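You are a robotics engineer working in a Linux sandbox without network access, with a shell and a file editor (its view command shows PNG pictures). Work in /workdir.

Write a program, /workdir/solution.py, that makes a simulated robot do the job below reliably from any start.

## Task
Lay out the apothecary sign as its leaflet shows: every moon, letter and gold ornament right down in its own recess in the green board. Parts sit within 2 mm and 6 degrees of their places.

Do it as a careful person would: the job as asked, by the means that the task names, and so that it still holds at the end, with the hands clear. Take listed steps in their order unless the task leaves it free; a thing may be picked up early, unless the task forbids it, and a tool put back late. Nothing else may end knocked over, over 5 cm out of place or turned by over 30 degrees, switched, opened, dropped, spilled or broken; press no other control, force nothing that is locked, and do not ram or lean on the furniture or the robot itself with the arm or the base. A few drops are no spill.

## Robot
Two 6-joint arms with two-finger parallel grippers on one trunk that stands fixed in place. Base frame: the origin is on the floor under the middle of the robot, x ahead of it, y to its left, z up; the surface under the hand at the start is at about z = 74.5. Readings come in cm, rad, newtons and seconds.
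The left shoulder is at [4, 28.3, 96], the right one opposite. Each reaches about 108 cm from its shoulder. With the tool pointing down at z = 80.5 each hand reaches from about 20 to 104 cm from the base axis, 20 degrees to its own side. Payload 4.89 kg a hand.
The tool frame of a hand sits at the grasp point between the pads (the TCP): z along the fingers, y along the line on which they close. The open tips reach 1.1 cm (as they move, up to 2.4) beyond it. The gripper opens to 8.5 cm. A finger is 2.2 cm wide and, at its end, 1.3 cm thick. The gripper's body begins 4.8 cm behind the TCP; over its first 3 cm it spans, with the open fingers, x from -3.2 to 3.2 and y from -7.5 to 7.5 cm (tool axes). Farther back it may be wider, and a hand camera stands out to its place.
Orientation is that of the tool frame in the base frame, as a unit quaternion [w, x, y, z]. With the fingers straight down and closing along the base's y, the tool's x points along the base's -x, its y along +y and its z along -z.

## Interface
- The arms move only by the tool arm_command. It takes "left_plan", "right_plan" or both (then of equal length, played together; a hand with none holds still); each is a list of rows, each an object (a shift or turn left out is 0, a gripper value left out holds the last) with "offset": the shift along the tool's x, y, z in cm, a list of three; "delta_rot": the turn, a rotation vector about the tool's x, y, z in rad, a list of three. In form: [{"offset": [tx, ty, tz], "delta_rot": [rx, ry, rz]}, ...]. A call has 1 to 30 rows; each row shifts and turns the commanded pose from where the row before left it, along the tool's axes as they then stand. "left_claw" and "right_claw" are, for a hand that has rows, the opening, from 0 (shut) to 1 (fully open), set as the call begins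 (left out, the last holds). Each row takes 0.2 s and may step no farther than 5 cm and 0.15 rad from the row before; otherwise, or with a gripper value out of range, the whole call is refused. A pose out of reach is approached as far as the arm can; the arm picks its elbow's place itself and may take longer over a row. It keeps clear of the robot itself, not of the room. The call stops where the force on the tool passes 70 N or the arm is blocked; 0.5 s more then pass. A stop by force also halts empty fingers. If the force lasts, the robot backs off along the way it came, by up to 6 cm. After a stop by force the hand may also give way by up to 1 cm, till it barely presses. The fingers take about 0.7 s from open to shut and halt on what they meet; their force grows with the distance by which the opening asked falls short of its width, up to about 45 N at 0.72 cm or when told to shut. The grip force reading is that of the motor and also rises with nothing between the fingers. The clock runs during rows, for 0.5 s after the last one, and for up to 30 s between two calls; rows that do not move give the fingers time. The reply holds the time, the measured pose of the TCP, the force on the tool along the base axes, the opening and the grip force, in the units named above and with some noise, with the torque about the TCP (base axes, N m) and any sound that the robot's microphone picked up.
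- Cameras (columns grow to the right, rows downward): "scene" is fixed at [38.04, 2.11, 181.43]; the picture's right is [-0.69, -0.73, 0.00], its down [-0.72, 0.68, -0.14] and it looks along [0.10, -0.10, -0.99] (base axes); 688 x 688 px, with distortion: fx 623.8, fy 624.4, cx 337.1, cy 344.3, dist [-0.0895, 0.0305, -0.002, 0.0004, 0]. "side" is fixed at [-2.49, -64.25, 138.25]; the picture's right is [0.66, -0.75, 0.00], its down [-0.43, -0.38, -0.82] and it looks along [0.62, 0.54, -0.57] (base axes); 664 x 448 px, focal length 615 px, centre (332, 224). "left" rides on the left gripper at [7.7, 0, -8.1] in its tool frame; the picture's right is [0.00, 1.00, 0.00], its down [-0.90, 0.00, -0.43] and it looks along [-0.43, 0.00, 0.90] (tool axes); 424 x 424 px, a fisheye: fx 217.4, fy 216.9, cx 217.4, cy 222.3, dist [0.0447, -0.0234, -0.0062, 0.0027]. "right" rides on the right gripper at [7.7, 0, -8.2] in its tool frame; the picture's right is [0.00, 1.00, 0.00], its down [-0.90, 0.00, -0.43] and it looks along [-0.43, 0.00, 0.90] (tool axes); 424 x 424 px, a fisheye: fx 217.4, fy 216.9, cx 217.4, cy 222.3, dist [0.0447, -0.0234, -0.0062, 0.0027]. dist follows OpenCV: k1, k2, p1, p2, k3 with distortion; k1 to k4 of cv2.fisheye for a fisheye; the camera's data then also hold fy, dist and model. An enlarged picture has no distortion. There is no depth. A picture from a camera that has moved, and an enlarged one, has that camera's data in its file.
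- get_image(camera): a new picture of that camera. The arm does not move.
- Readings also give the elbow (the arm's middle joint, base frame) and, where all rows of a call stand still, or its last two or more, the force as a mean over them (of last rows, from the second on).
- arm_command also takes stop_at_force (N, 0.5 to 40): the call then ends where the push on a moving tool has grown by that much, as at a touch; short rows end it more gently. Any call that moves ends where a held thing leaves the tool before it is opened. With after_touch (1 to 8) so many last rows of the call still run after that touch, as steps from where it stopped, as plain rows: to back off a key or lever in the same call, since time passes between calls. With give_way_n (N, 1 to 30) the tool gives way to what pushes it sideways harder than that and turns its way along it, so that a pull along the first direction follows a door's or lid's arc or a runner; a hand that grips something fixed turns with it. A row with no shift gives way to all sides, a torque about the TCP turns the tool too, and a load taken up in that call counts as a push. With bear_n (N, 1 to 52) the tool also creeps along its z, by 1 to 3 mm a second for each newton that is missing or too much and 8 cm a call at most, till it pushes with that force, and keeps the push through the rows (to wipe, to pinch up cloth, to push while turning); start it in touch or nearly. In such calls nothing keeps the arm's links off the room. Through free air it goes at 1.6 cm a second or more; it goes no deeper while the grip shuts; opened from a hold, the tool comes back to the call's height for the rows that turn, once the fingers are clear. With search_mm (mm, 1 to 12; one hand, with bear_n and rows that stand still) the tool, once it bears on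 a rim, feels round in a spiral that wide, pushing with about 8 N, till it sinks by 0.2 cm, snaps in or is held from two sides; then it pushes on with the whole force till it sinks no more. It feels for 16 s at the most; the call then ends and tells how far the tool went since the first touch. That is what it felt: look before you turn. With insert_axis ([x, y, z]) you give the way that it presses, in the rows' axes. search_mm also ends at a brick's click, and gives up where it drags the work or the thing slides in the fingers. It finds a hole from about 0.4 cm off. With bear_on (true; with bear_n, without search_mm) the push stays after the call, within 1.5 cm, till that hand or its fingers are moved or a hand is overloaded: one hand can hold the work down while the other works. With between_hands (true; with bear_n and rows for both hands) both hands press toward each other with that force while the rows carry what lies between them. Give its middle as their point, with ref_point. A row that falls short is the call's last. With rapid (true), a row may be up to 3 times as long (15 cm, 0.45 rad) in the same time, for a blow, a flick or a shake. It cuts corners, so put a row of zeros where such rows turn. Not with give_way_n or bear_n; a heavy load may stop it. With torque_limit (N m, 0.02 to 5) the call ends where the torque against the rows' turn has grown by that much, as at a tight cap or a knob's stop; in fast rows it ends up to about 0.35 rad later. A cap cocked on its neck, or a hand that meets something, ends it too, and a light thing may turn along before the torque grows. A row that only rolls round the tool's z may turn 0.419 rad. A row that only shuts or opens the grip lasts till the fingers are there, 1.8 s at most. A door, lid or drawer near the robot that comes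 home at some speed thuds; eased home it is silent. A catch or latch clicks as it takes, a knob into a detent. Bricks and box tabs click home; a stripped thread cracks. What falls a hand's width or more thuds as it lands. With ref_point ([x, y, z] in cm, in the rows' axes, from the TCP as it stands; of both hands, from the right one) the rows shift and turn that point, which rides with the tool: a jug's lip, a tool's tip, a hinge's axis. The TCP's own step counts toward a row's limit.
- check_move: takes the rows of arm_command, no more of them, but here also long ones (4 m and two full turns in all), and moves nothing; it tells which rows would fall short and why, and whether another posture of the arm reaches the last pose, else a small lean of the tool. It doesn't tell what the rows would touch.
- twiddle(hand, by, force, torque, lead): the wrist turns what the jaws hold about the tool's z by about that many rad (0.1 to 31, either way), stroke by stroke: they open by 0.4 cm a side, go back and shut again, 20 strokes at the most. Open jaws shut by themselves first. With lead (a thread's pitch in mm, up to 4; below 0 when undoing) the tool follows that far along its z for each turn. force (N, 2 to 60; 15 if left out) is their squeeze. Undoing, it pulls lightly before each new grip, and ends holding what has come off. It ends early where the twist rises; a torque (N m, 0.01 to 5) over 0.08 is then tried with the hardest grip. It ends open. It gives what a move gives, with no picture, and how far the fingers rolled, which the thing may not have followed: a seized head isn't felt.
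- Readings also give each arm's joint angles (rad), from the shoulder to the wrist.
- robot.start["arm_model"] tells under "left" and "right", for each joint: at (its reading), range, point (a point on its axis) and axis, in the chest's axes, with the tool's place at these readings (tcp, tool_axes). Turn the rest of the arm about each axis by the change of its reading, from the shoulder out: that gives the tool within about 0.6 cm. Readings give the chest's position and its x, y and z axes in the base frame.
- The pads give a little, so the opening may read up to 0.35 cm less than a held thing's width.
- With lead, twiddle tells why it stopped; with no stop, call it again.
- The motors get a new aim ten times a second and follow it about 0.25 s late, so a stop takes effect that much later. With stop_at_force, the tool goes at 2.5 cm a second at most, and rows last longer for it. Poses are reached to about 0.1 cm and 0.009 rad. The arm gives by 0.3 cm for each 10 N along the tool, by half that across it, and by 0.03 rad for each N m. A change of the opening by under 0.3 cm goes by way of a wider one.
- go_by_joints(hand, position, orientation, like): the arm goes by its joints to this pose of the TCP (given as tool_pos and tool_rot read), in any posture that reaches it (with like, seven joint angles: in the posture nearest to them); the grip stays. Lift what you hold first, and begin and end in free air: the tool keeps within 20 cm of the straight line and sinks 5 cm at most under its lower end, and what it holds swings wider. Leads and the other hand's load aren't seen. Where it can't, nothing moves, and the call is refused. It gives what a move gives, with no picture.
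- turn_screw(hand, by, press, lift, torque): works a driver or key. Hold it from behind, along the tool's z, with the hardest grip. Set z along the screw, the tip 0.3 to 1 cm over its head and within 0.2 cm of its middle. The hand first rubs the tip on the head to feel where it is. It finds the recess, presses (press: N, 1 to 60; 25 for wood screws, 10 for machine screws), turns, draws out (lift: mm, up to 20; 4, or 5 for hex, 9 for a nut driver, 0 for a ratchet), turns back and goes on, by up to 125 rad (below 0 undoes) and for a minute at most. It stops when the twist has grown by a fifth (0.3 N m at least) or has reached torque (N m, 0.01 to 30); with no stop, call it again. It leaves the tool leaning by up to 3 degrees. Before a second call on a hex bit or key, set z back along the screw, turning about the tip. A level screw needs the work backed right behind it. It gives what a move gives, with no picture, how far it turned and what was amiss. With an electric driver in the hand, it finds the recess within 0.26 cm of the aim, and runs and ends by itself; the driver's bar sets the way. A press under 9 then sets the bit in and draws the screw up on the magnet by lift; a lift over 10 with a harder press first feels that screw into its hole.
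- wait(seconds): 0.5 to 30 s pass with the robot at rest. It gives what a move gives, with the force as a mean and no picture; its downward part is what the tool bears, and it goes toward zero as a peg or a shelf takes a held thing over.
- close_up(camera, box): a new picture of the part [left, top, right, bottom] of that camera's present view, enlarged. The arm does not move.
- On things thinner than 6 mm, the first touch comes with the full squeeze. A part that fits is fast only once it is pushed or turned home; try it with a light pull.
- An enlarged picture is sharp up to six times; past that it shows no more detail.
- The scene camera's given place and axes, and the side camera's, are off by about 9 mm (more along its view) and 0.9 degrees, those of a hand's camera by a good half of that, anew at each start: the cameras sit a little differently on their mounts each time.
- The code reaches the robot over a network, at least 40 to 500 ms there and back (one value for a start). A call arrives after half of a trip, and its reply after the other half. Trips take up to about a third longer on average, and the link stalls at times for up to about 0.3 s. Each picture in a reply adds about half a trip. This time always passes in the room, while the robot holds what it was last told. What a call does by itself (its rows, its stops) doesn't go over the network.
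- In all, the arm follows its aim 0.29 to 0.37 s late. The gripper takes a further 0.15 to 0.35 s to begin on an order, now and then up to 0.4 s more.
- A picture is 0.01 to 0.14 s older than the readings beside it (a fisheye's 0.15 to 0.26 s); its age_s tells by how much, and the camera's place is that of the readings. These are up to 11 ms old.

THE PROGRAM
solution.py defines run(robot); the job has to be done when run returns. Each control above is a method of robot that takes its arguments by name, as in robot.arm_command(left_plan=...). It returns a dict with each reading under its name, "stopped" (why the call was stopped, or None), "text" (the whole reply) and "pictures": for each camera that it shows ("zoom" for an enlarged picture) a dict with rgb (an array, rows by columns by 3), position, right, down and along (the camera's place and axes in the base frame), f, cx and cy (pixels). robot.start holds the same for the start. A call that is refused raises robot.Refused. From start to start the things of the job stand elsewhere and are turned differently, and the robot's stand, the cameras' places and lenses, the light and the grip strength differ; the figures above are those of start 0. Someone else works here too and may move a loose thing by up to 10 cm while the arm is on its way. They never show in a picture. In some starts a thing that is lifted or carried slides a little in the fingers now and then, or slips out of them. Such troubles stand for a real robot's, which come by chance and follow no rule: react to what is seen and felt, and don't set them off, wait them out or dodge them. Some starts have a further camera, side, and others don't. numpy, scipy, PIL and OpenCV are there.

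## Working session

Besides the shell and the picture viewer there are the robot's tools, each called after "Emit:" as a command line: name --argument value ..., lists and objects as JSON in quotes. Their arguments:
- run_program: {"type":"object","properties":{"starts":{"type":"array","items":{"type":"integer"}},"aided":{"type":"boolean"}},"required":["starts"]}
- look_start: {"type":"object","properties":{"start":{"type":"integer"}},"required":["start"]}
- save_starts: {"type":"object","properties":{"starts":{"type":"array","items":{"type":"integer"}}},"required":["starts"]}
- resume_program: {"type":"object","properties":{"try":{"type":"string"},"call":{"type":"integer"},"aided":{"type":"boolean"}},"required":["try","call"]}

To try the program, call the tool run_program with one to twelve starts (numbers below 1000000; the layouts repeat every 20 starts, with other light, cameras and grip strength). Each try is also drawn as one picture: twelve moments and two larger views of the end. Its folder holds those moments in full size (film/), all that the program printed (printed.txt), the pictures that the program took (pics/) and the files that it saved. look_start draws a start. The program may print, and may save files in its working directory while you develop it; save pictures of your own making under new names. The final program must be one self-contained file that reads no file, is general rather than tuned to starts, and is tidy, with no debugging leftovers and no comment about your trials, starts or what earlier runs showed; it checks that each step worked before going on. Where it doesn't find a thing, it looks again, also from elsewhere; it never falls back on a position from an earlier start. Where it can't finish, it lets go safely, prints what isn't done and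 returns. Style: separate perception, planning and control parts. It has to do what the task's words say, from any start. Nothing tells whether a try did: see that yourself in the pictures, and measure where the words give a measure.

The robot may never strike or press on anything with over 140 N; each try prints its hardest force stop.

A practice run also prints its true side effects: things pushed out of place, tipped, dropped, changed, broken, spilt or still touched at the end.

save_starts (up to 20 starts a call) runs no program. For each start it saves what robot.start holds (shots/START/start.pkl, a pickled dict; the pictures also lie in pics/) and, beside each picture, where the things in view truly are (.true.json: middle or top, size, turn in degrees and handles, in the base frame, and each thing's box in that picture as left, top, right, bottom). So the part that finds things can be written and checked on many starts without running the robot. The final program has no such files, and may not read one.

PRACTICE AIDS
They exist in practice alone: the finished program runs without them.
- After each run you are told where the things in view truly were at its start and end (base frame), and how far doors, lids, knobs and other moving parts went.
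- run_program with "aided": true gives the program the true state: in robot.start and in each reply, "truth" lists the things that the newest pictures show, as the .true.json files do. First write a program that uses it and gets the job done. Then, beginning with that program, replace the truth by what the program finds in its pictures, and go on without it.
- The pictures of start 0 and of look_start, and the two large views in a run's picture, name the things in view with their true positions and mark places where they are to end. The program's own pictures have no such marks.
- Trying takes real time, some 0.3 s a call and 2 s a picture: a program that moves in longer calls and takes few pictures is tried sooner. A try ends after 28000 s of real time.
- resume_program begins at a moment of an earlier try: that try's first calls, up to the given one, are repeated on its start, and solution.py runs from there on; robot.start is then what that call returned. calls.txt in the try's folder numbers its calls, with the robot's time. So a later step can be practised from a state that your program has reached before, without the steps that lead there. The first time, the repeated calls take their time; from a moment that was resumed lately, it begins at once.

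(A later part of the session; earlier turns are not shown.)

```bash
cd /workdir; cat src/10_kit.py src/20_see.py
```

```text
"""Lay out the apothecary sign: every moon, letter and gold ornament into its own recess.

Sections: geometry, the kit, perception, planning, control and the job.
Lengths are in cm and angles in rad; a pose is a 4 x 4 matrix in the base frame.
"""
from copy import copy
from dataclasses import dataclass, field, replace
from functools import cached_property, lru_cache
from itertools import product

import cv2
import numpy as np
from scipy import fft
from scipy.ndimage import gaussian_filter1d, maximum_filter
from scipy.optimize import least_squares, minimize
from scipy.spatial import cKDTree
from scipy.spatial.transform import Rotation

# ======================================================================================
# Geometry
# ======================================================================================


def rigid(shift=(0, 0, 0), turn=(0, 0, 0)):
    """The pose with this shift and this rotation vector."""
    pose = np.eye(4)
    pose[:3, :3] = Rotation.from_rotvec(turn).as_matrix()
    pose[:3, 3] = shift
    return pose


def level(x, y, z, yaw):
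    return rigid((x, y, z), (0, 0, yaw))


def raised(pose, by):
    return rigid((0, 0, by)) @ pose


def lifted_to(pose, z):
    return raised(pose, z - pose[2, 3])


def levelled(pose, z=None):
    """The pose without its tilt, and at another height if one is given."""
    return level(*pose[:2, 3], pose[2, 3] if z is None else z, yaw_of(pose))


def turn_of(pose):
    return Rotation.from_matrix(pose[:3, :3]).as_rotvec()


def yaw_of(pose):
    return float(np.arctan2(pose[1, 0], pose[0, 0]))


def tilt_of(pose):
    return float(np.arccos(np.clip(pose[2, 2], -1, 1)))


def wrap(angle):
    return (angle + np.pi) % (2 * np.pi) - np.pi


def inverse(pose):
    return np.linalg.inv(pose)


def at_height(points, z):
    return np.concatenate([points, np.full(points.shape[:-1] + (1,), float(z))], axis=-1)


def carry(pose, points):
    """Points (flat ones lie at z = 0) taken from the pose's frame to its parent's."""
    points = np.asarray(points, float)
    if points.shape[-1] == 2:
        points = at_height(points, 0)
    return points @ pose[:3, :3].T + pose[:3, 3]


def apart(a, b):
    """The level distance between two poses."""
    return float(np.linalg.norm(a[:2, 3] - b[:2, 3]))


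def circle(radius, count=16):
    angles = np.linspace(0, 2 * np.pi, count, endpoint=False)
    return radius * np.c_[np.cos(angles), np.sin(angles)]


def trace(starts, ends, step):
    """Evenly spread points on these segments, with the normals to their right."""
    sides = ends - starts
    lengths = np.linalg.norm(sides, axis=1)
    reached = np.cumsum(lengths)
    marks = np.arange(step / 2, reached[-1], step)
    index = np.searchsorted(reached, marks)
    along = sides[index] / lengths[index, None]
    points = ends[index] - along * (reached[index] - marks)[:, None]
    return points, np.c_[along[:, 1], -along[:, 0]]


def trace_loops(loops, step):
    return trace(np.concatenate(loops), np.concatenate([np.roll(p, -1, 0) for p in loops]), step)


def hull_of(points):
    return cv2.convexHull(np.float32(points))[:, 0].astype(float)


def distance_to(polygon, points):
    """The distance of flat points from a polygon, negative inside it."""
    sides = np.roll(polygon, -1, 0) - polygon
    rel = points[..., None, :] - polygon
    share = np.clip((rel * sides).sum(-1) / (sides * sides).sum(-1), 0, 1)
    distance = np.linalg.norm(rel - share[..., None] * sides, axis=-1).min(-1)
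    spans = (rel[..., 1] < 0) != (rel[..., 1] < sides[:, 1])
    left = (sides[:, 0] * rel[..., 1] > sides[:, 1] * rel[..., 0]) == (sides[:, 1] > 0)
    return np.where((spans & left).sum(-1) % 2 == 1, -distance, distance)


# ======================================================================================
# The kit. Outlines run anticlockwise and are written in tenths of a millimetre.
# A part's frame is under its middle; the board's is on its top face, with y up the sign.
# ======================================================================================

BOARD_THICKNESS = 1.1
RECESS_DEPTH = 0.5
PLAY = 0.075  # between a part and the wall of its recess
BEVEL = 0.08  # on the top edges of the parts and the rims of the recesses


def points_of(text):
    return np.array([pair.split(",") for pair in text.split()], float) / 100


def moon_outline(phase, radius=2.2, tip=0.19, scale=200):
    """A half disc joined to (phase > 0) or hollowed by a half ellipse, with rounded tips."""
    disc = circle(radius, 180)
    disc[disc[:, 0] > 0, 0] *= phase
    middle = radius + 2 * tip
    mask = np.zeros((int(2 * middle * scale),) * 2, np.uint8)
    cv2.fillPoly(mask, [np.round((disc + middle) * scale * 16).astype(np.int32)], 1, shift=4)
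    rounding = cv2.getStructuringElement(cv2.MORPH_ELLIPSE, (2 * round(tip * scale) + 1,) * 2)
    mask = cv2.morphologyEx(mask, cv2.MORPH_OPEN, rounding)
    contour = cv2.findContours(mask, cv2.RETR_EXTERNAL, cv2.CHAIN_APPROX_NONE)[0][0]
    smooth = gaussian_filter1d(contour.astype(np.float32), 5, axis=0, mode="wrap")
    outline = cv2.approxPolyDP(smooth, 1.2, True)[::-1, 0] / scale
    return outline - (outline.min(0) + outline.max(0)) / 2


@dataclass(eq=False)
class Shape:
    name: str
    outline: np.ndarray
    holes: list = field(default_factory=list)
    period: float = 2 * np.pi  # the least turn after which it looks the same; 0 if round
    gold: bool = False
    handed: bool = False  # whether it is another thing when it lies face down
    foot: float = 0  # the height from which its walls can be seen

    @cached_property
    def sunk(self):
        """The same as it shows in its recess."""
        return replace(self, foot=0.7 * RECESS_DEPTH)

    @property
    def height(self):
        """The height of the upright walls."""
        return 1.2 if self.gold else 1.3

    @property
    def top(self):
        """The height with any relief."""
        return 1.43 if self.gold else 1.3

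    @cached_property
    def body(self):
        """Points that span it: its outline on the underside, then on top."""
        return np.concatenate([at_height(self.outline, z) for z in (0, self.top)])

    @cached_property
    def centre(self):
        """Its centre of mass."""
        moments = cv2.moments(np.float32(self.outline))
        return np.array([moments["m10"] / moments["m00"], moments["m01"] / moments["m00"],
                         self.height / 2])

    @cached_property
    def radius(self):
        return float(np.linalg.norm(self.outline, axis=1).max())

    @property
    def perimeter(self):
        return sum(cv2.arcLength(np.float32(loop), True) for loop in [self.outline] + self.holes)

    @property
    def mirror(self):
        """The reflection that exchanges its two faces."""
        return rigid((0, 0, self.height)) @ np.diag([1, 1, -1, 1])


FULL = Shape("full moon", moon_outline(1), period=0)
GIBBOUS = Shape("gibbous moon", moon_outline(0.5))
HALF = Shape("half moon", moon_outline(0))
THICK = Shape("thick crescent", moon_outline(-0.25))
CRESCENT = Shape("crescent", moon_outline(-0.455))
THIN = Shape("thin crescent", moon_outline(-0.64))
A = Shape("letter A", points_of("""
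    -149,-152 -114,-165 -84,-165 -55,-86 55,-86 84,-165 114,-165 149,-152 31,165 -31,165"""),
          [points_of("0,56 28,-18 -28,-18")])
E = Shape("letter E", points_of("""
    -125,-165 125,-165 125,-99 -59,-99 -59,-33 88,-33 88,33 -59,33 -59,99 125,99 125,165
    -125,165"""))
F = Shape("letter F", points_of("""
    -125,-165 -59,-165 -59,-33 88,-33 88,33 -59,33 -59,99 125,99 125,165 -125,165"""),
          handed=True)
I = Shape("letter I", points_of("""
    -85,-165 85,-165 85,-99 33,-99 33,99 85,99 85,165 -85,165 -85,99 -33,99 -33,-99 -85,-99"""),
          period=np.pi)
R = Shape("letter R", points_of("""
    -130,-165 -64,-165 -64,-43 -33,-43 72,-165 99,-165 130,-138 130,-131 44,-32 80,-6 102,24
    110,60 102,98 79,129 49,149 8,165 -130,165"""),
          [points_of("-64,99 -2,98 32,84 43,62 32,38 -2,24 -64,23")], handed=True)
S = Shape("letter S", points_of("""
    -77,130 -112,88 -102,40 -52,-13 29,-47 67,-73 54,-86 24,-102 -21,-92 -103,-57 -129,-118
    -33,-160 9,-166 54,-152 95,-126 129,-89 122,-42 73,7 -13,43 -40,69 -15,86 9,94 99,62
    125,121 41,162 -2,166"""), handed=True)
CREST = Shape("gold crest", points_of("""
    -386,-133 -377,-190 -359,-208 350,-250 368,-242 379,-228 386,-208 385,-166 355,-95 183,115
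    74,219 39,243 5,250 -40,241 -176,142 -334,-34 -369,-88"""), gold=True, handed=True)
LEFT_SCROLL = Shape("left gold scroll", points_of("""
    293,197 247,237 212,248 -79,221 -116,195 -175,131 -276,-77 -293,-134 -309,-207 -294,-231
    -254,-248 -219,-245 -138,-212 42,-111 259,42 293,76 306,105 309,129 307,163"""),
                    gold=True, handed=True)
RIGHT_SCROLL = Shape("right gold scroll", points_of("""
    -284,207 -309,160 -310,119 -300,87 -273,53 -240,28 -25,-123 141,-213 224,-246 248,-248
    283,-237 305,-222 310,-197 308,-176 231,25 171,139 116,207 75,230 -208,248 -252,233"""),
                     gold=True, handed=True)


@dataclass(eq=False)
class Seat:
    """A recess: the shape that it takes and where that lies on the board."""
    shape: Shape
    x: float
    y: float

    @property
    def pose(self):
        return level(self.x, self.y, -RECESS_DEPTH, 0)


# The leaflet's steps. Within a step, parts that need room at their sides come first.
STEPS = [
    [Seat(HALF, -2.98, -5.93), Seat(GIBBOUS, -8.18, -6.19), Seat(FULL, -12.98, -6.72)],
    [Seat(THIN, 12.58, -6.77), Seat(CRESCENT, 7.44, -6.22), Seat(THICK, 2.24, -5.95)],
    [Seat(S, 9.86, -0.5), Seat(A, -6.48, -0.5), Seat(E, 5.92, -0.5), Seat(I, 3.13, -0.5),
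     Seat(R, 0.26, -0.5), Seat(E, -3.09, -0.5), Seat(F, -9.7, -0.5), Seat(A, 0, 4.3)],
    [Seat(CREST, 0, 9.61), Seat(LEFT_SCROLL, -9.81, 5.47), Seat(RIGHT_SCROLL, 9.82, 5.47)],
]
SEATS = [seat for step in STEPS for seat in step]
SHAPES = list(dict.fromkeys(seat.shape for seat in SEATS))

_HALF_BOARD = points_of("""
    1800,-1404 1800,-4 1720,120 1580,160 1528,381 1403,600 1257,674 1101,862 880,958 618,960
    507,997 403,1159 204,1257""")
BOARD_OUTLINE = np.concatenate([_HALF_BOARD, [[0, 13.96]], _HALF_BOARD[::-1] * [-1, 1]])
BEADING = [points_of("1610,-1330 1750,-1330 1750,-50 1610,-50") * [side, 1] for side in (1, -1)]
BEADING_HEIGHT = 0.25

# The printed word: its field, and its straight edges (two points each, white on their left).
PRINT_FIELD = points_of("-1400,-1280 1400,-1280 1400,-1020 -1400,-1020")
PRINT = points_of("""
    -1301,-1031 -1385,-1251 -1326,-1164 -1292,-1074 -1328,-1197 -1248,-1197 -1279,-1083
    -1250,-1163 -1152,-1251 -1235,-1031 -1232,-1283 -1137,-1283 -1085,-1059 -1085,-1250
    -1005,-1021 -1105,-1021 -1106,-1283 -991,-1284 -1024,-1144 -1023,-1058 -468,-1053
    -468,-1244 -496,-1282 -375,-1282 -320,-1020 -551,-1021 -404,-1244 -405,-1058 -263,-1053
    -263,-1168 -188,-1020 -283,-1020 -274,-1283 -179,-1282 -116,-1282 -11,-1282 -17,-1020
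    -107,-1020 -30,-1245 -30,-1060 47,-1058 47,-1248 225,-1019 35,-1020 34,-1282 239,-1282
    210,-1258 125,-1260 677,-1029 593,-1248 653,-1161 685,-1076 697,-1077 727,-1157 828,-1248
    744,-1028 755,-1280 840,-1280 894,-1051 894,-1246 872,-1280 978,-1280 991,-1018 886,-1018
    958,-1134 958,-1054 998,-1182 1055,-1270 1112,-1250 1059,-1177 1260,-1020 1150,-1018
    1175,-1054 1242,-1171 1290,-1132 1246,-1054 1217,-1282 1332,-1282 1349,-1052 1304,-1136
    1315,-1169 1377,-1055""").reshape(-1, 2, 2)

# The leaflet is a card that leans back. Its frame is on the table under the middle of its
# lower edge, with y to the back. Its print is given coarsely, from dark (#) to white (.).
LEAFLET_FACE = rigid((0, 0, 0.6), (np.radians(60), 0, 0))
LEAFLET_WIDTH, LEAFLET_HEIGHT = 42.0, 29.7
LEAFLET_PRINT = """
    ....+..+.++.................  .+++++.++++.................  ......++.+.+.++.+.+.++......
    .....+++......+......+......  ............+++++++.........  .........+++++++++++....+...
    ..+##+..+++++++++++++.++++..  .######.+++++++++++++++++#+.  .######.+++++++++++++++++++.
    .....++.+++++++++++++....++.  ..................+++.......  +++++++..........+++++++++..
    ............+.........+.....  .........+####+.....+###+...  ..+++...+#######...#######..
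    ..++++..#########.########+.  .++++++.########+.#########.  .++++++.+++#####+.#########.
    ..................#########.  ..................+++++++++.""".split()

# ======================================================================================
# Perception
# ======================================================================================

LEVEL, UPRIGHT, FREE = [0, 1, 5], [0, 1, 2, 5], [0, 1, 2, 3, 4, 5]  # freedoms of a fit
RED, GREEN, BLUE = range(3)
SEARCH_CELL = 0.18  # the grain at which pictures are searched for parts
SQUARE_ENOUGH = 0.42  # the least squareness at which a face is of use


def blur(image, sigma):
    return cv2.GaussianBlur(image, (0, 0), sigma)


def camera_pose(picture):
    axes = np.array([picture["right"], picture["down"], picture["along"]], float).T
    return rigid(picture["position"], Rotation.from_matrix(axes).as_rotvec())


def to_pixels(lens, points):
    """Where points, given in a camera's own frame, appear in its picture."""
    depth = np.maximum(points[..., 2], 1e-3)
    x, y = points[..., 0] / depth, points[..., 1] / depth
    r2 = x * x + y * y
    if lens.get("model") == "fisheye":
        r = np.sqrt(r2) + 1e-9
        angle = np.arctan(r)
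        gain = angle / r * np.polyval([*lens["dist"][::-1], 1], angle ** 2)
        x, y = x * gain, y * gain
    elif lens.get("model") == "radial":
        k1, k2, p1, p2, k3 = lens["dist"]
        gain = np.polyval([k3, k2, k1, 1], np.minimum(r2, 1))
        x, y = (x * gain + 2 * p1 * x * y + p2 * (r2 + 2 * x * x),
                y * gain + p1 * (r2 + 2 * y * y) + 2 * p2 * x * y)
    return np.stack([lens["cx"] + lens["f"] * x, lens["cy"] + lens.get("fy", lens["f"]) * y], -1)


class View:
    """A picture and its camera. The error is the camera's true pose in its reported one."""

    def __init__(self, picture, error=np.eye(4)):
        self.lens = picture
        self.reported = camera_pose(picture)
        self.pose = self.reported @ error
        self.rgb = blur(np.asarray(picture["rgb"], np.float32), 0.6)
        self.usable = np.pad(np.ones(np.array(self.rgb.shape[:2]) - 4, np.uint8), 2)

    @property
    def eye(self):
        return self.pose[:3, 3]

    def eye_in(self, pose):
        return carry(inverse(pose), self.eye)

    def squareness(self, pose):
        """How squarely the pose's x-y plane is seen, from either side: 0 edge on, 1 head on."""
        eye = self.eye_in(pose)
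        return abs(eye[2]) / np.linalg.norm(eye)

    def pixel_size(self, point):
        return float(np.linalg.norm(point - self.eye)) / self.lens["f"]

    def project(self, points):
        pixels = to_pixels(self.lens, carry(inverse(self.pose), points))
        return np.clip(pixels, -1e4, 1e4).astype(np.float32)

    def ignore(self, points):
        """Leave out what is hidden by the body that these points span."""
        cv2.fillConvexPoly(self.usable, cv2.convexHull(self.project(points).astype(np.int32)), 0)

    def sample(self, grid):
        """The colours at a grid of points, and which of the points are seen."""
        pixels = self.project(grid)
        colours = cv2.remap(self.rgb, pixels, None, cv2.INTER_LINEAR, None, cv2.BORDER_REPLICATE)
        return colours, cv2.remap(self.usable, pixels, None, cv2.INTER_NEAREST) > 0

    def flatten(self, pose, half, cell):
        """The same on a square in the pose's x-y plane: columns along x and rows along y."""
        count = 2 * round(half / cell) + 1
        fine = int(np.clip(round(cell / self.pixel_size(pose[:3, 3]) / 1.5), 1, 4))
        marks = (np.arange(count * fine) - (count * fine - 1) / 2) * cell / fine
        colours, seen = self.sample(carry(pose, np.stack(np.meshgrid(marks, marks), -1)))
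        return (cv2.resize(colours, (count, count), interpolation=cv2.INTER_AREA),
                seen.reshape(count, fine, count, fine).all((1, 3)))


def excess(colours, first, second):
    """By what share one colour channel passes another; shade hardly changes that."""
    a, b = colours[..., first], colours[..., second]
    return (a - b) / (a + b + 12)


def ramp(values, low, high):
    return np.clip((values - low) / (high - low), 0, 1)


# ---- Exact poses, by laying a model's edges on those of a picture ---------------------
# A model gives its edges as seen from an eye, and the tones that change across them, in
# units of the least change that counts. A single tone has to fall in the normal's direction.


def near_face(shape, eye):
    """The frame of a part in which the face that this eye sees is on top."""
    return np.eye(4) if eye[2] > shape.height / 2 else shape.mirror


class PartEdges:
    """The edges of a part's nearer face and of its foot."""

    def __init__(self, shape):
        self.shape = shape
        self.points, self.normals = trace_loops([shape.outline] + shape.holes, 0.06)
        self.outer = distance_to(shape.outline, self.points) > -1e-6

    def seen_from(self, eye):
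        shape, points, normals, height = self.shape, self.points, self.normals, self.shape.height
        face = near_face(shape, eye)
        eye = carry(face, eye)
        slope = (eye[:2] - points) / max(eye[2], 1)
        facing = (slope * normals).sum(1)
        foot = self.outer & (facing > 0.15) & (shape.gold or not shape.foot)
        rays = points[foot, None] + slope[foot, None] * np.linspace(0.1, height, 6)[:, None]
        foot[foot] = (distance_to(shape.outline, rays) > 0).all(1)
        rings = [(at_height(points[foot], shape.foot), normals[foot])]
        if shape.gold:  # at a slant the relief hides the far edge; a low wall blurs the near one
            clear = (facing > -0.55) & ~(foot & (shape.foot > 0))
            rings.append((at_height(points[clear], height - BEVEL), normals[clear]))
        else:
            rings.append((at_height(points, height - BEVEL), normals))
            rings.append((at_height(points - BEVEL * normals, height), normals))
        points, normals = (np.concatenate(ring) for ring in zip(*rings))
        return carry(face, points), normals, None

    def tones(self, colours, _):
        if self.shape.gold:
            return excess(colours, RED, GREEN) / 0.008
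        return colours / (0.03 * colours.mean((1, 2), keepdims=True) + 0.9)


class BoardEdges:
    """The printed word and the borders of the wooden floors of empty recesses. The outline,
    which shadows blur, is for rough work."""
    WOOD, WHITE, DARK = np.array([[1 / 2, -1 / 2, 0], [1 / 15] * 3, [-1 / 8] * 3])

    def __init__(self, empty, outline=False):
        loops = [seat.shape.outline + [seat.x, seat.y] for seat in empty]
        self.rims = trace_loops(loops, 0.15) if loops else (np.zeros((0, 2)),) * 2
        self.print = trace(PRINT[:, 0], PRINT[:, 1], 0.1)
        self.outline = trace_loops([BOARD_OUTLINE], 0.25) if outline else (np.zeros((0, 2)),) * 2

    def seen_from(self, eye):
        rims, normals = self.rims
        wall_shows = ((eye[:2] - rims) * normals).sum(1) < 0
        far = ((eye[:2] - self.outline[0]) * self.outline[1]).sum(1) < 0
        groups = [
            (np.c_[rims + PLAY * normals, np.where(wall_shows, -RECESS_DEPTH, -BEVEL)], normals),
            (at_height(self.print[0], 0), self.print[1]),
            (at_height(self.outline[0][far], -BEVEL), self.outline[1][far])]
        colour = np.repeat([self.WOOD, self.WHITE, self.DARK], [len(g[0]) for g in groups], 0)
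        return (*(np.concatenate(column) for column in zip(*groups)), colour)

    @staticmethod
    def tones(colours, colour):
        return (colours * colour[:, None]).sum(-1)


@dataclass
class Fit:
    pose: np.ndarray
    quality: float  # how well the picture's edges lie on the model's, 0 to 1
    points: np.ndarray  # the model's edge points in view, in its own frame


def edge_profiles(view, pose, model, offsets):
    """How strong the picture's edges are across the model's, and how a motion moves those."""
    eye = view.eye_in(pose)
    points, normals, kind = model.seen_from(eye)
    across = at_height(normals, 0)
    colours, seen = view.sample(carry(pose, points[:, None] + offsets[:, None] * across[:, None]))
    pixels = (offsets[1] - offsets[0]) / view.pixel_size(carry(pose, points.mean(0)))
    steps = gaussian_filter1d(model.tones(colours, kind), max(0.7, 0.5 / pixels), axis=1, order=1)
    steps = np.linalg.norm(steps, axis=-1) if steps.ndim == 3 else np.maximum(-steps, 0)
    response = steps / (steps.max(1, keepdims=True) + min(pixels, 1))
    rays = points - eye
    across[:, 2] = -(across * rays).sum(1) / rays[:, 2]
    lever = np.c_[across, np.cross(points, across)]
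    seen = seen.all(1)
    return points[seen], response[seen], lever[seen]


def align(views, pose, model, freedoms, reach):
    """Move a model, from about this pose, till its edges lie on those in the pictures."""
    finest = max(4 * views[0].pixel_size(pose[:3, 3]), 0.12)
    for reach in [r for r in (reach, reach / 2, reach / 4) if r > 1.3 * finest] + [finest] * 2:
        offsets = np.linspace(-reach, reach, 33)
        profiles = [edge_profiles(view, pose, model, offsets) for view in views]
        points, response, lever = (np.concatenate(column) for column in zip(*profiles))
        if len(points) < 30:
            return Fit(pose, 0.0, points)
        lever, motion = lever[:, freedoms], np.zeros(6)
        for spread in np.geomspace(reach / 2, reach / 5, 12):
            misses = offsets - (lever @ motion[freedoms])[:, None]
            pull = response ** 3 * np.exp(-0.5 * (misses / spread) ** 2)
            stiffness = lever.T @ (lever * pull.sum(1)[:, None]) + 1e-2 * np.eye(len(freedoms))
            motion[freedoms] += np.linalg.solve(stiffness, lever.T @ (pull * misses).sum(1))
        pose = pose @ rigid(motion[:3], motion[3:])
    return Fit(pose, float(response[:, 15:18].max(1).mean()), points)


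def calibrate(views, board, empty):
    """A hand camera's mounting error and the board's pose, from views of the board at several
    turns and tilts of the hand; also by how much the worst view disagrees with them."""
    model = BoardEdges(empty)
    values = np.r_[np.zeros(6), board[:3, 3], yaw_of(board)]

    def misses(values, view, points, pixels):
        camera = view.reported @ rigid(values[:3], values[3:6])
        expected = to_pixels(view.lens, carry(inverse(camera) @ level(*values[6:]), points))
        return (expected - pixels).ravel() * view.pixel_size(board[:3, 3])

    for reach in (1.0, 0.6, 0.3):
        sightings = []
        for view in views:
            view.pose = view.reported @ rigid(values[:3], values[3:6])
            fit = align([view], level(*values[6:]), model, FREE, reach)
            if fit.quality > 0.45:
                points = fit.points[::5]
                sightings.append((view, points, view.project(carry(fit.pose, points))))
        if len(sightings) < 3:
            break
        values = least_squares(lambda v: np.concatenate([misses(v, *s) for s in sightings]),
                               values, loss="soft_l1", f_scale=0.03, x_scale="jac").x
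    spreads = [np.sqrt(np.mean(misses(values, *sighting) ** 2)) for sighting in sightings]
    worst = max(spreads) if len(sightings) == len(views) else np.inf
    return rigid(values[:3], values[3:6]), level(*values[6:]), worst
```

```bash
cd /workdir; cat src/30_find.py
```

```text
# ---- Finding things without a first guess ---------------------------------------------


def sweep(picture, stencil_at, yaws):
    """Slide a stencil over a picture at each yaw; gives each place's best score and yaw."""
    stencils, count = [stencil_at(yaw) for yaw in yaws], len(picture)
    size = fft.next_fast_len(count + max(map(len, stencils)) // 2, True)

    def spectrum(square):
        channels = np.moveaxis(np.atleast_3d(square), 2, 0).astype(np.float32, order="C")
        return fft.fft(fft.rfft(channels, size, axis=2), size, axis=1)

    whole = spectrum(picture)
    best, best_yaw = np.full((count, count), -np.inf, np.float32), np.zeros((count, count))
    for yaw, stencil in zip(yaws, stencils):
        scores = fft.irfft2((whole * spectrum(stencil[::-1, ::-1])).sum(0), (size, size))
        margin = len(stencil) // 2
        scores = scores[margin:margin + count, margin:margin + count]
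        best_yaw[scores > best] = yaw
        np.maximum(best, scores, out=best)
    return best, best_yaw


def pose_in(frame, cell, scores, yaws, index):
    """The pose that a cell of a sweep stands for."""
    row, column = (np.array(index) - len(scores) // 2) * cell
    return frame @ level(column, row, 0, yaws[tuple(index)])


def paint(polygons, yaw, half, cell):
    """How much of each cell of a square the turned polygons cover."""
    count = 2 * round(half / cell) + 1
    canvas = np.zeros((4 * count,) * 2, np.uint8)
    turned = [carry(level(0, 0, 0, yaw), p)[:, :2] * 4 / cell + 2 * count - 0.5 for p in polygons]
    cv2.fillPoly(canvas, [np.round(p * 16).astype(np.int32) for p in turned], 255, shift=4)
    return cv2.resize(canvas, (count, count), interpolation=cv2.INTER_AREA) / np.float32(255)


def find_board(view, around, half, empty):
    """The board, anywhere in a square about a pose on the level of its top; None if unseen."""
    cell = 0.4
    frame = level(*around[:3, 3], 0)

    def relief(shades, seen):
        seen = seen.astype(np.float32)
        mean = blur(shades * seen, 6) / (blur(seen, 6) + 1e-3)
        return blur(np.clip(shades - mean, -0.5, 0.5) * seen, 1)

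    def stencil_at(yaw):
        light = [seat.shape.outline + [seat.x, seat.y] for seat in SEATS] + [PRINT_FIELD]
        shades = 0.7 * (paint(light, yaw, 27, cell) - paint([BOARD_OUTLINE], yaw, 27, cell))
        return relief(shades, np.ones_like(shades))

    colours, seen = view.flatten(frame, half, cell)
    picture = relief(np.log(colours.mean(-1) + 10), seen)
    scores, yaws = sweep(picture, stencil_at, np.radians(np.arange(0, 360, 4)))
    guess = pose_in(frame, cell, scores, yaws, np.unravel_index(scores.argmax(), scores.shape))
    fit = align([view], guess, BoardEdges(empty, outline=True), UPRIGHT, 1.2)
    return fit.pose if fit.quality > 0.42 else None


def part_cues(colours, seen, gold):
    """For each cell: its edge (as a doubled angle), the edge's strength, and a wrong colour."""
    red, yellow = excess(colours, RED, GREEN), excess(colours, GREEN, BLUE)
    if gold:
        tones = np.dstack([red / 0.008, yellow / 0.05])
        wrong = 1 - cv2.dilate(ramp(red, 0.02, 0.06) * ramp(yellow, 0.2, 0.35), np.ones((3, 3)))
    else:
        tones = np.log(colours + 20) / 0.035
        wrong = np.maximum(ramp(np.hypot(red, yellow), 0.1, 0.2), ramp(-colours.mean(-1), -80, -50))
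    down, across = np.gradient(tones, axis=(0, 1))
    doubled = ((across + 1j * down) ** 2).sum(-1)
    energy = (across ** 2 + down ** 2).sum(-1)
    edge = doubled / (energy + 1) * seen
    return np.dstack([edge.real, edge.imag, np.abs(edge) * (not gold), wrong]).astype(np.float32)


@lru_cache(2000)
def part_stencil(shape, yaw, cell):
    """Weights for those cues: edges along the outline, and a plain face of the right colour."""
    loops = [shape.outline] + shape.holes
    face = paint(loops, yaw, shape.radius + 2 * cell, cell)
    down, across = np.gradient(blur(face, 0.6))
    edge = (across + 1j * down) ** 2
    core = cv2.distanceTransform(np.uint8(face > 0.5), cv2.DIST_L2, 5) > 2.5 + BEVEL / cell
    edge /= np.abs(edge).sum()
    return np.dstack([edge.real, edge.imag, -0.5 * core / max(core.sum(), 10),
                      -0.5 * face / face.sum()]).astype(np.float32)


@dataclass(eq=False)
class Part:
    shape: Shape
    pose: np.ndarray
    likeness: float = 1.0  # how much of its outline the picture bears out, up to 1
    view: View = None  # in which it was seen

    def adopt(self, seen):
        self.pose, self.likeness, self.view = seen.pose, seen.likeness, seen.view

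    @property
    def merit(self):
        """Ranks rival readings of a spot: a longer outline borne out as well is the better."""
        return (self.likeness - 0.35) * self.shape.perimeter ** 0.5

    def outline(self, step=0.25):
        return carry(self.pose, trace_loops([self.shape.outline], step)[0])

    def brim(self):
        return self.outline() + [0, 0, self.shape.top - BEVEL]

    def body(self):
        return carry(self.pose, self.shape.body)

    def holds(self, point):
        """Whether a point lies within the space that the part takes."""
        point = carry(inverse(self.pose), point)
        return (abs(point[2] - self.shape.height / 2) < 0.8
                and distance_to(hull_of(self.shape.outline), point[:2]) < -0.1)

    def overlaps(self, other):
        if apart(self.pose, other.pose) > self.shape.radius + other.shape.radius:
            return False
        points = carry(inverse(other.pose), self.outline())[:, :2]
        return (apart(self.pose, other.pose) < 1
                or distance_to(other.shape.outline, points).min() < -0.12)


def face_of(view, shape, pose):
    """The plane of the face that a part shows to a view."""
    return pose @ near_face(shape, view.eye_in(pose)) @ rigid((0, 0, shape.height - BEVEL))


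def silhouette(shape, eye):
    """The shape as it shows from over its face: gold walls are of one colour with that."""
    if not shape.gold:
        return shape
    wall = shape.height - shape.foot
    foot = shape.outline + (eye[:2] - shape.outline) * wall / (eye[2] + wall)
    return replace(shape, outline=hull_of(np.concatenate([shape.outline, foot])))


def face_cues(view, shape, face, half, cell):
    cues = part_cues(*view.flatten(face, half, cell), shape.gold)
    if face[2, 2] < 0.7 and not shape.gold:  # a steep face mirrors the colour of the table
        cues[..., 3] = 0
    return cues


def grain(view, shape, plane):
    """The fine pattern of light and shade within a part's outline on a plane."""
    colours, _ = view.flatten(plane, shape.radius, 0.06)
    shades = np.log(colours.mean(-1) + 10)
    shades = blur(shades, 1) - blur(shades, 4)
    return shades[paint([0.9 * shape.outline], 0, shape.radius, 0.06) > 0.5]


def likeness(view, shape, pose):
    cell = max(0.05, view.pixel_size(pose[:3, 3]))
    face = face_of(view, shape, pose)
    seen = silhouette(shape, view.eye_in(face))
    cues = face_cues(view, shape, face, seen.radius + 2 * cell, cell)
    score = float((cues * part_stencil(seen, 0, cell)).sum())
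    if shape.gold:  # it has a relief on top and none underneath
        rough = ramp(np.median(np.abs(grain(view, shape, face))), 0.02, 0.05)
        score -= 0.5 * abs(float(rough) - bool(view.eye_in(pose)[2] > 0))
    return score


def inspect(view, shape, guess, reach):
    """The part of this shape that fits the picture best, near a guess and on its level."""
    pose = align([view], guess, PartEdges(shape), LEVEL, reach).pose
    return Part(shape, pose, likeness(view, shape, pose), view)


def facing_views(views, pose):
    return [view for view in views if view.squareness(pose) > SQUARE_ENOUGH]


def joint_likeness(views, shape, pose):
    """The likeness in all views that see a face of the part; nil unless two of them do."""
    values = [likeness(view, shape, pose) for view in facing_views(views, pose)]
    return float(np.mean(values)) if len(values) > 1 else 0.0


def triangulate(views, shape, guess, reach):
    """The same with any height and tilt, from pictures that were taken from several sides."""
    facing = facing_views(views, guess) or views
    pose = align(facing, guess, PartEdges(shape), FREE, reach).pose
    return Part(shape, pose, joint_likeness(views, shape, pose), facing[-1])


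def track(part, view, guess):
    """The pose of a known part close to a guess: a plain one's by its edges, a gold one's by
    its relief. None if it is not there."""
    if not part.shape.gold:
        return inspect(view, part.shape, guess, 0.4).pose

    def moved(values):
        return guess @ level(*values[:2], 0, values[2] / part.shape.radius)

    def pattern(view, pose):
        shades = grain(view, part.shape, pose @ rigid((0, 0, part.shape.top)))
        return shades / (np.linalg.norm(shades) + 1e-6)

    known = pattern(part.view, part.pose)
    options = {"initial_simplex": 0.06 * np.eye(4, 3), "xatol": 0.003, "fatol": 0.003}
    best = minimize(lambda values: -known @ pattern(view, moved(values)), np.zeros(3),
                    method="Nelder-Mead", options=options)
    return moved(best.x) if best.fun < -0.5 else None


def yaws_of(shape):
    return np.arange(0, shape.period or 0.1, 0.4 / shape.radius)


def find_parts(view, frame, half, shapes=SHAPES):
    """All that could be parts standing on the frame's level, in a square about it."""
    cell = SEARCH_CELL
    flat = view.flatten(frame @ rigid((0, 0, 1.2)), half + 4, cell)
    cues = {gold: blur(part_cues(*flat, gold), 0.6) for gold in (False, True)}
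    sweeps = {shape: sweep(cues[shape.gold], lambda yaw: part_stencil(shape, yaw, cell),
                           yaws_of(shape)) for shape in shapes}
    rival = maximum_filter(np.max([scores for scores, _ in sweeps.values()], 0), round(2 / cell))
    parts = []
    for shape, (scores, yaws) in sweeps.items():
        peaks = (scores == maximum_filter(scores, round(2 / cell))) & (scores > 0.3)
        for index in np.argwhere(peaks & (scores > 0.75 * rival)):
            guess = pose_in(frame, cell, scores, yaws, index)
            if np.abs((inverse(frame) @ guess)[:2, 3]).max() < half + 1:
                parts += [inspect(view, shape, pose, 0.6 if shape.gold else 0.3)
                          for pose in look_alikes(shape, guess)]
    return parts


def look_alikes(shape, pose):
    return [pose, pose @ level(0, 0, 0, np.pi)] if shape is S else [pose]


def postures(shape):
    """Tilts that cover all the ways in which a part may lie, most finely on its side."""
    for tilt in np.radians([0, 20, 40, 58, 75, 90] + [105, 122, 140, 160, 180] * shape.handed):
        count = 36 if np.sin(tilt) > 0.99 else max(round(18 * np.sin(tilt)), 1)
        yield from (rigid(turn=turn) for turn in at_height(circle(tilt, count), 0))


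def best_on_plane(view, shape, frame, half):
    """The score and the pose of the best match among those parallel to a frame and near it."""
    cell, face = SEARCH_CELL, face_of(view, shape, frame)
    cues = face_cues(view, shape, face, half + shape.radius, cell)

    def stencil_at(yaw):
        return part_stencil(silhouette(shape, view.eye_in(face @ level(0, 0, 0, yaw))), yaw, cell)

    rim = round(shape.radius / cell)
    scores, yaws = (values[rim:-rim, rim:-rim] for values in
                    sweep(blur(cues, 0.6), stencil_at, yaws_of(shape)))
    index = np.unravel_index(scores.argmax(), scores.shape)
    return scores[index], pose_in(frame, cell, scores, yaws, index)


def find_tumbled(views, shape, spot):
    """Readings of a part that lies near a spot in any posture, from views all round it."""
    guesses = []
    for posture in postures(shape):
        frame = rigid(spot) @ posture @ rigid((0, 0, -shape.height / 2))
        view = max(views, key=lambda view: view.squareness(frame))
        guesses.append((*best_on_plane(view, shape, frame, 2.5), view))
    readings = []
    for _, guess, view in sorted(guesses, key=lambda guess: -guess[0])[:12]:
        ray = guess[:3, 3] - view.eye
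        guess = max((rigid(share * ray) @ guess for share in np.linspace(-0.08, 0.08, 13)),
                    key=lambda pose: joint_likeness(views, shape, pose))
        readings += [triangulate(views, shape, pose, 0.6) for pose in look_alikes(shape, guess)]
    return readings


def find_changes(view, before, frame, gold):
    """The spots on a level at which a fixed camera now shows something of a part's colour that
    it did not show before, outside what the view ignores."""
    cell, half = 0.25, 55
    view.usable &= np.abs(np.log((view.rgb + 20) / (before.rgb + 20))).max(-1) > 0.15
    colours, seen = view.flatten(frame, half, cell)
    mask = np.uint8(seen & (part_cues(colours, seen, gold)[..., 3] < 0.5))
    mask = cv2.morphologyEx(mask, cv2.MORPH_OPEN, np.ones((3, 3)))
    _, _, sizes, middles = cv2.connectedComponentsWithStats(cv2.dilate(mask, np.ones((3, 3))))
    areas = sizes[:, cv2.CC_STAT_AREA] * cell ** 2
    return list(carry(frame, middles[(areas > 2) & (areas < 60)] * cell - half))


def sort_out(candidates, wanted, least=0.6):
    """The best readings that do not overlap, with no more of a shape than are wanted."""
    wanted, parts = list(wanted), []
    for part in sorted(candidates, key=lambda part: -part.merit):
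        if part.likeness > least and part.shape in wanted and not any(map(part.overlaps, parts)):
            wanted.remove(part.shape)
            parts.append(part)
    return parts


def find_leaflet(view, table):
    """The leaflet's pose, found by its print, or None."""
    shades = np.array([["#+.".index(mark) for mark in row] for row in LEAFLET_PRINT], float)
    rows, columns = (np.indices(shades.shape) + 0.5).reshape(2, -1)
    spots = carry(LEAFLET_FACE, np.c_[(columns / shades.shape[1] - 0.5) * LEAFLET_WIDTH,
                                      (1 - rows / shades.shape[0]) * LEAFLET_HEIGHT])
    shades = (shades.ravel() - shades.mean()) / shades.std()
    blurred = copy(view)
    blurred.rgb = blur(view.rgb, 0.6 / view.pixel_size(np.array([80, 0, table])))

    def best_of(xs, ys, yaws):
        places = np.stack(np.meshgrid(xs, ys, [table]), -1).reshape(-1, 3)
        found = []
        for yaw in yaws:
            colours, seen = blurred.sample(places[:, None] + carry(level(0, 0, 0, yaw), spots))
            light = colours.mean(-1) * seen
            light -= seen * (light.sum(1) / (seen.sum(1) + 1))[:, None]
            scores = (light * shades).mean(1) / (light.std(1) + 3)
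            found.append((scores.max(), *places[scores.argmax(), :2], yaw))
        return max(found)

    _, x, y, yaw = best_of(np.arange(55, 110, 2), np.arange(-45, 46, 2), np.arange(-2.3, -0.8, 0.1))
    steps = np.linspace(-1, 1, 13)
    score, x, y, yaw = best_of(x + 2 * steps, y + 2 * steps, yaw + 0.1 * steps)
    return level(x, y, table, yaw) if score > 0.45 else None
```

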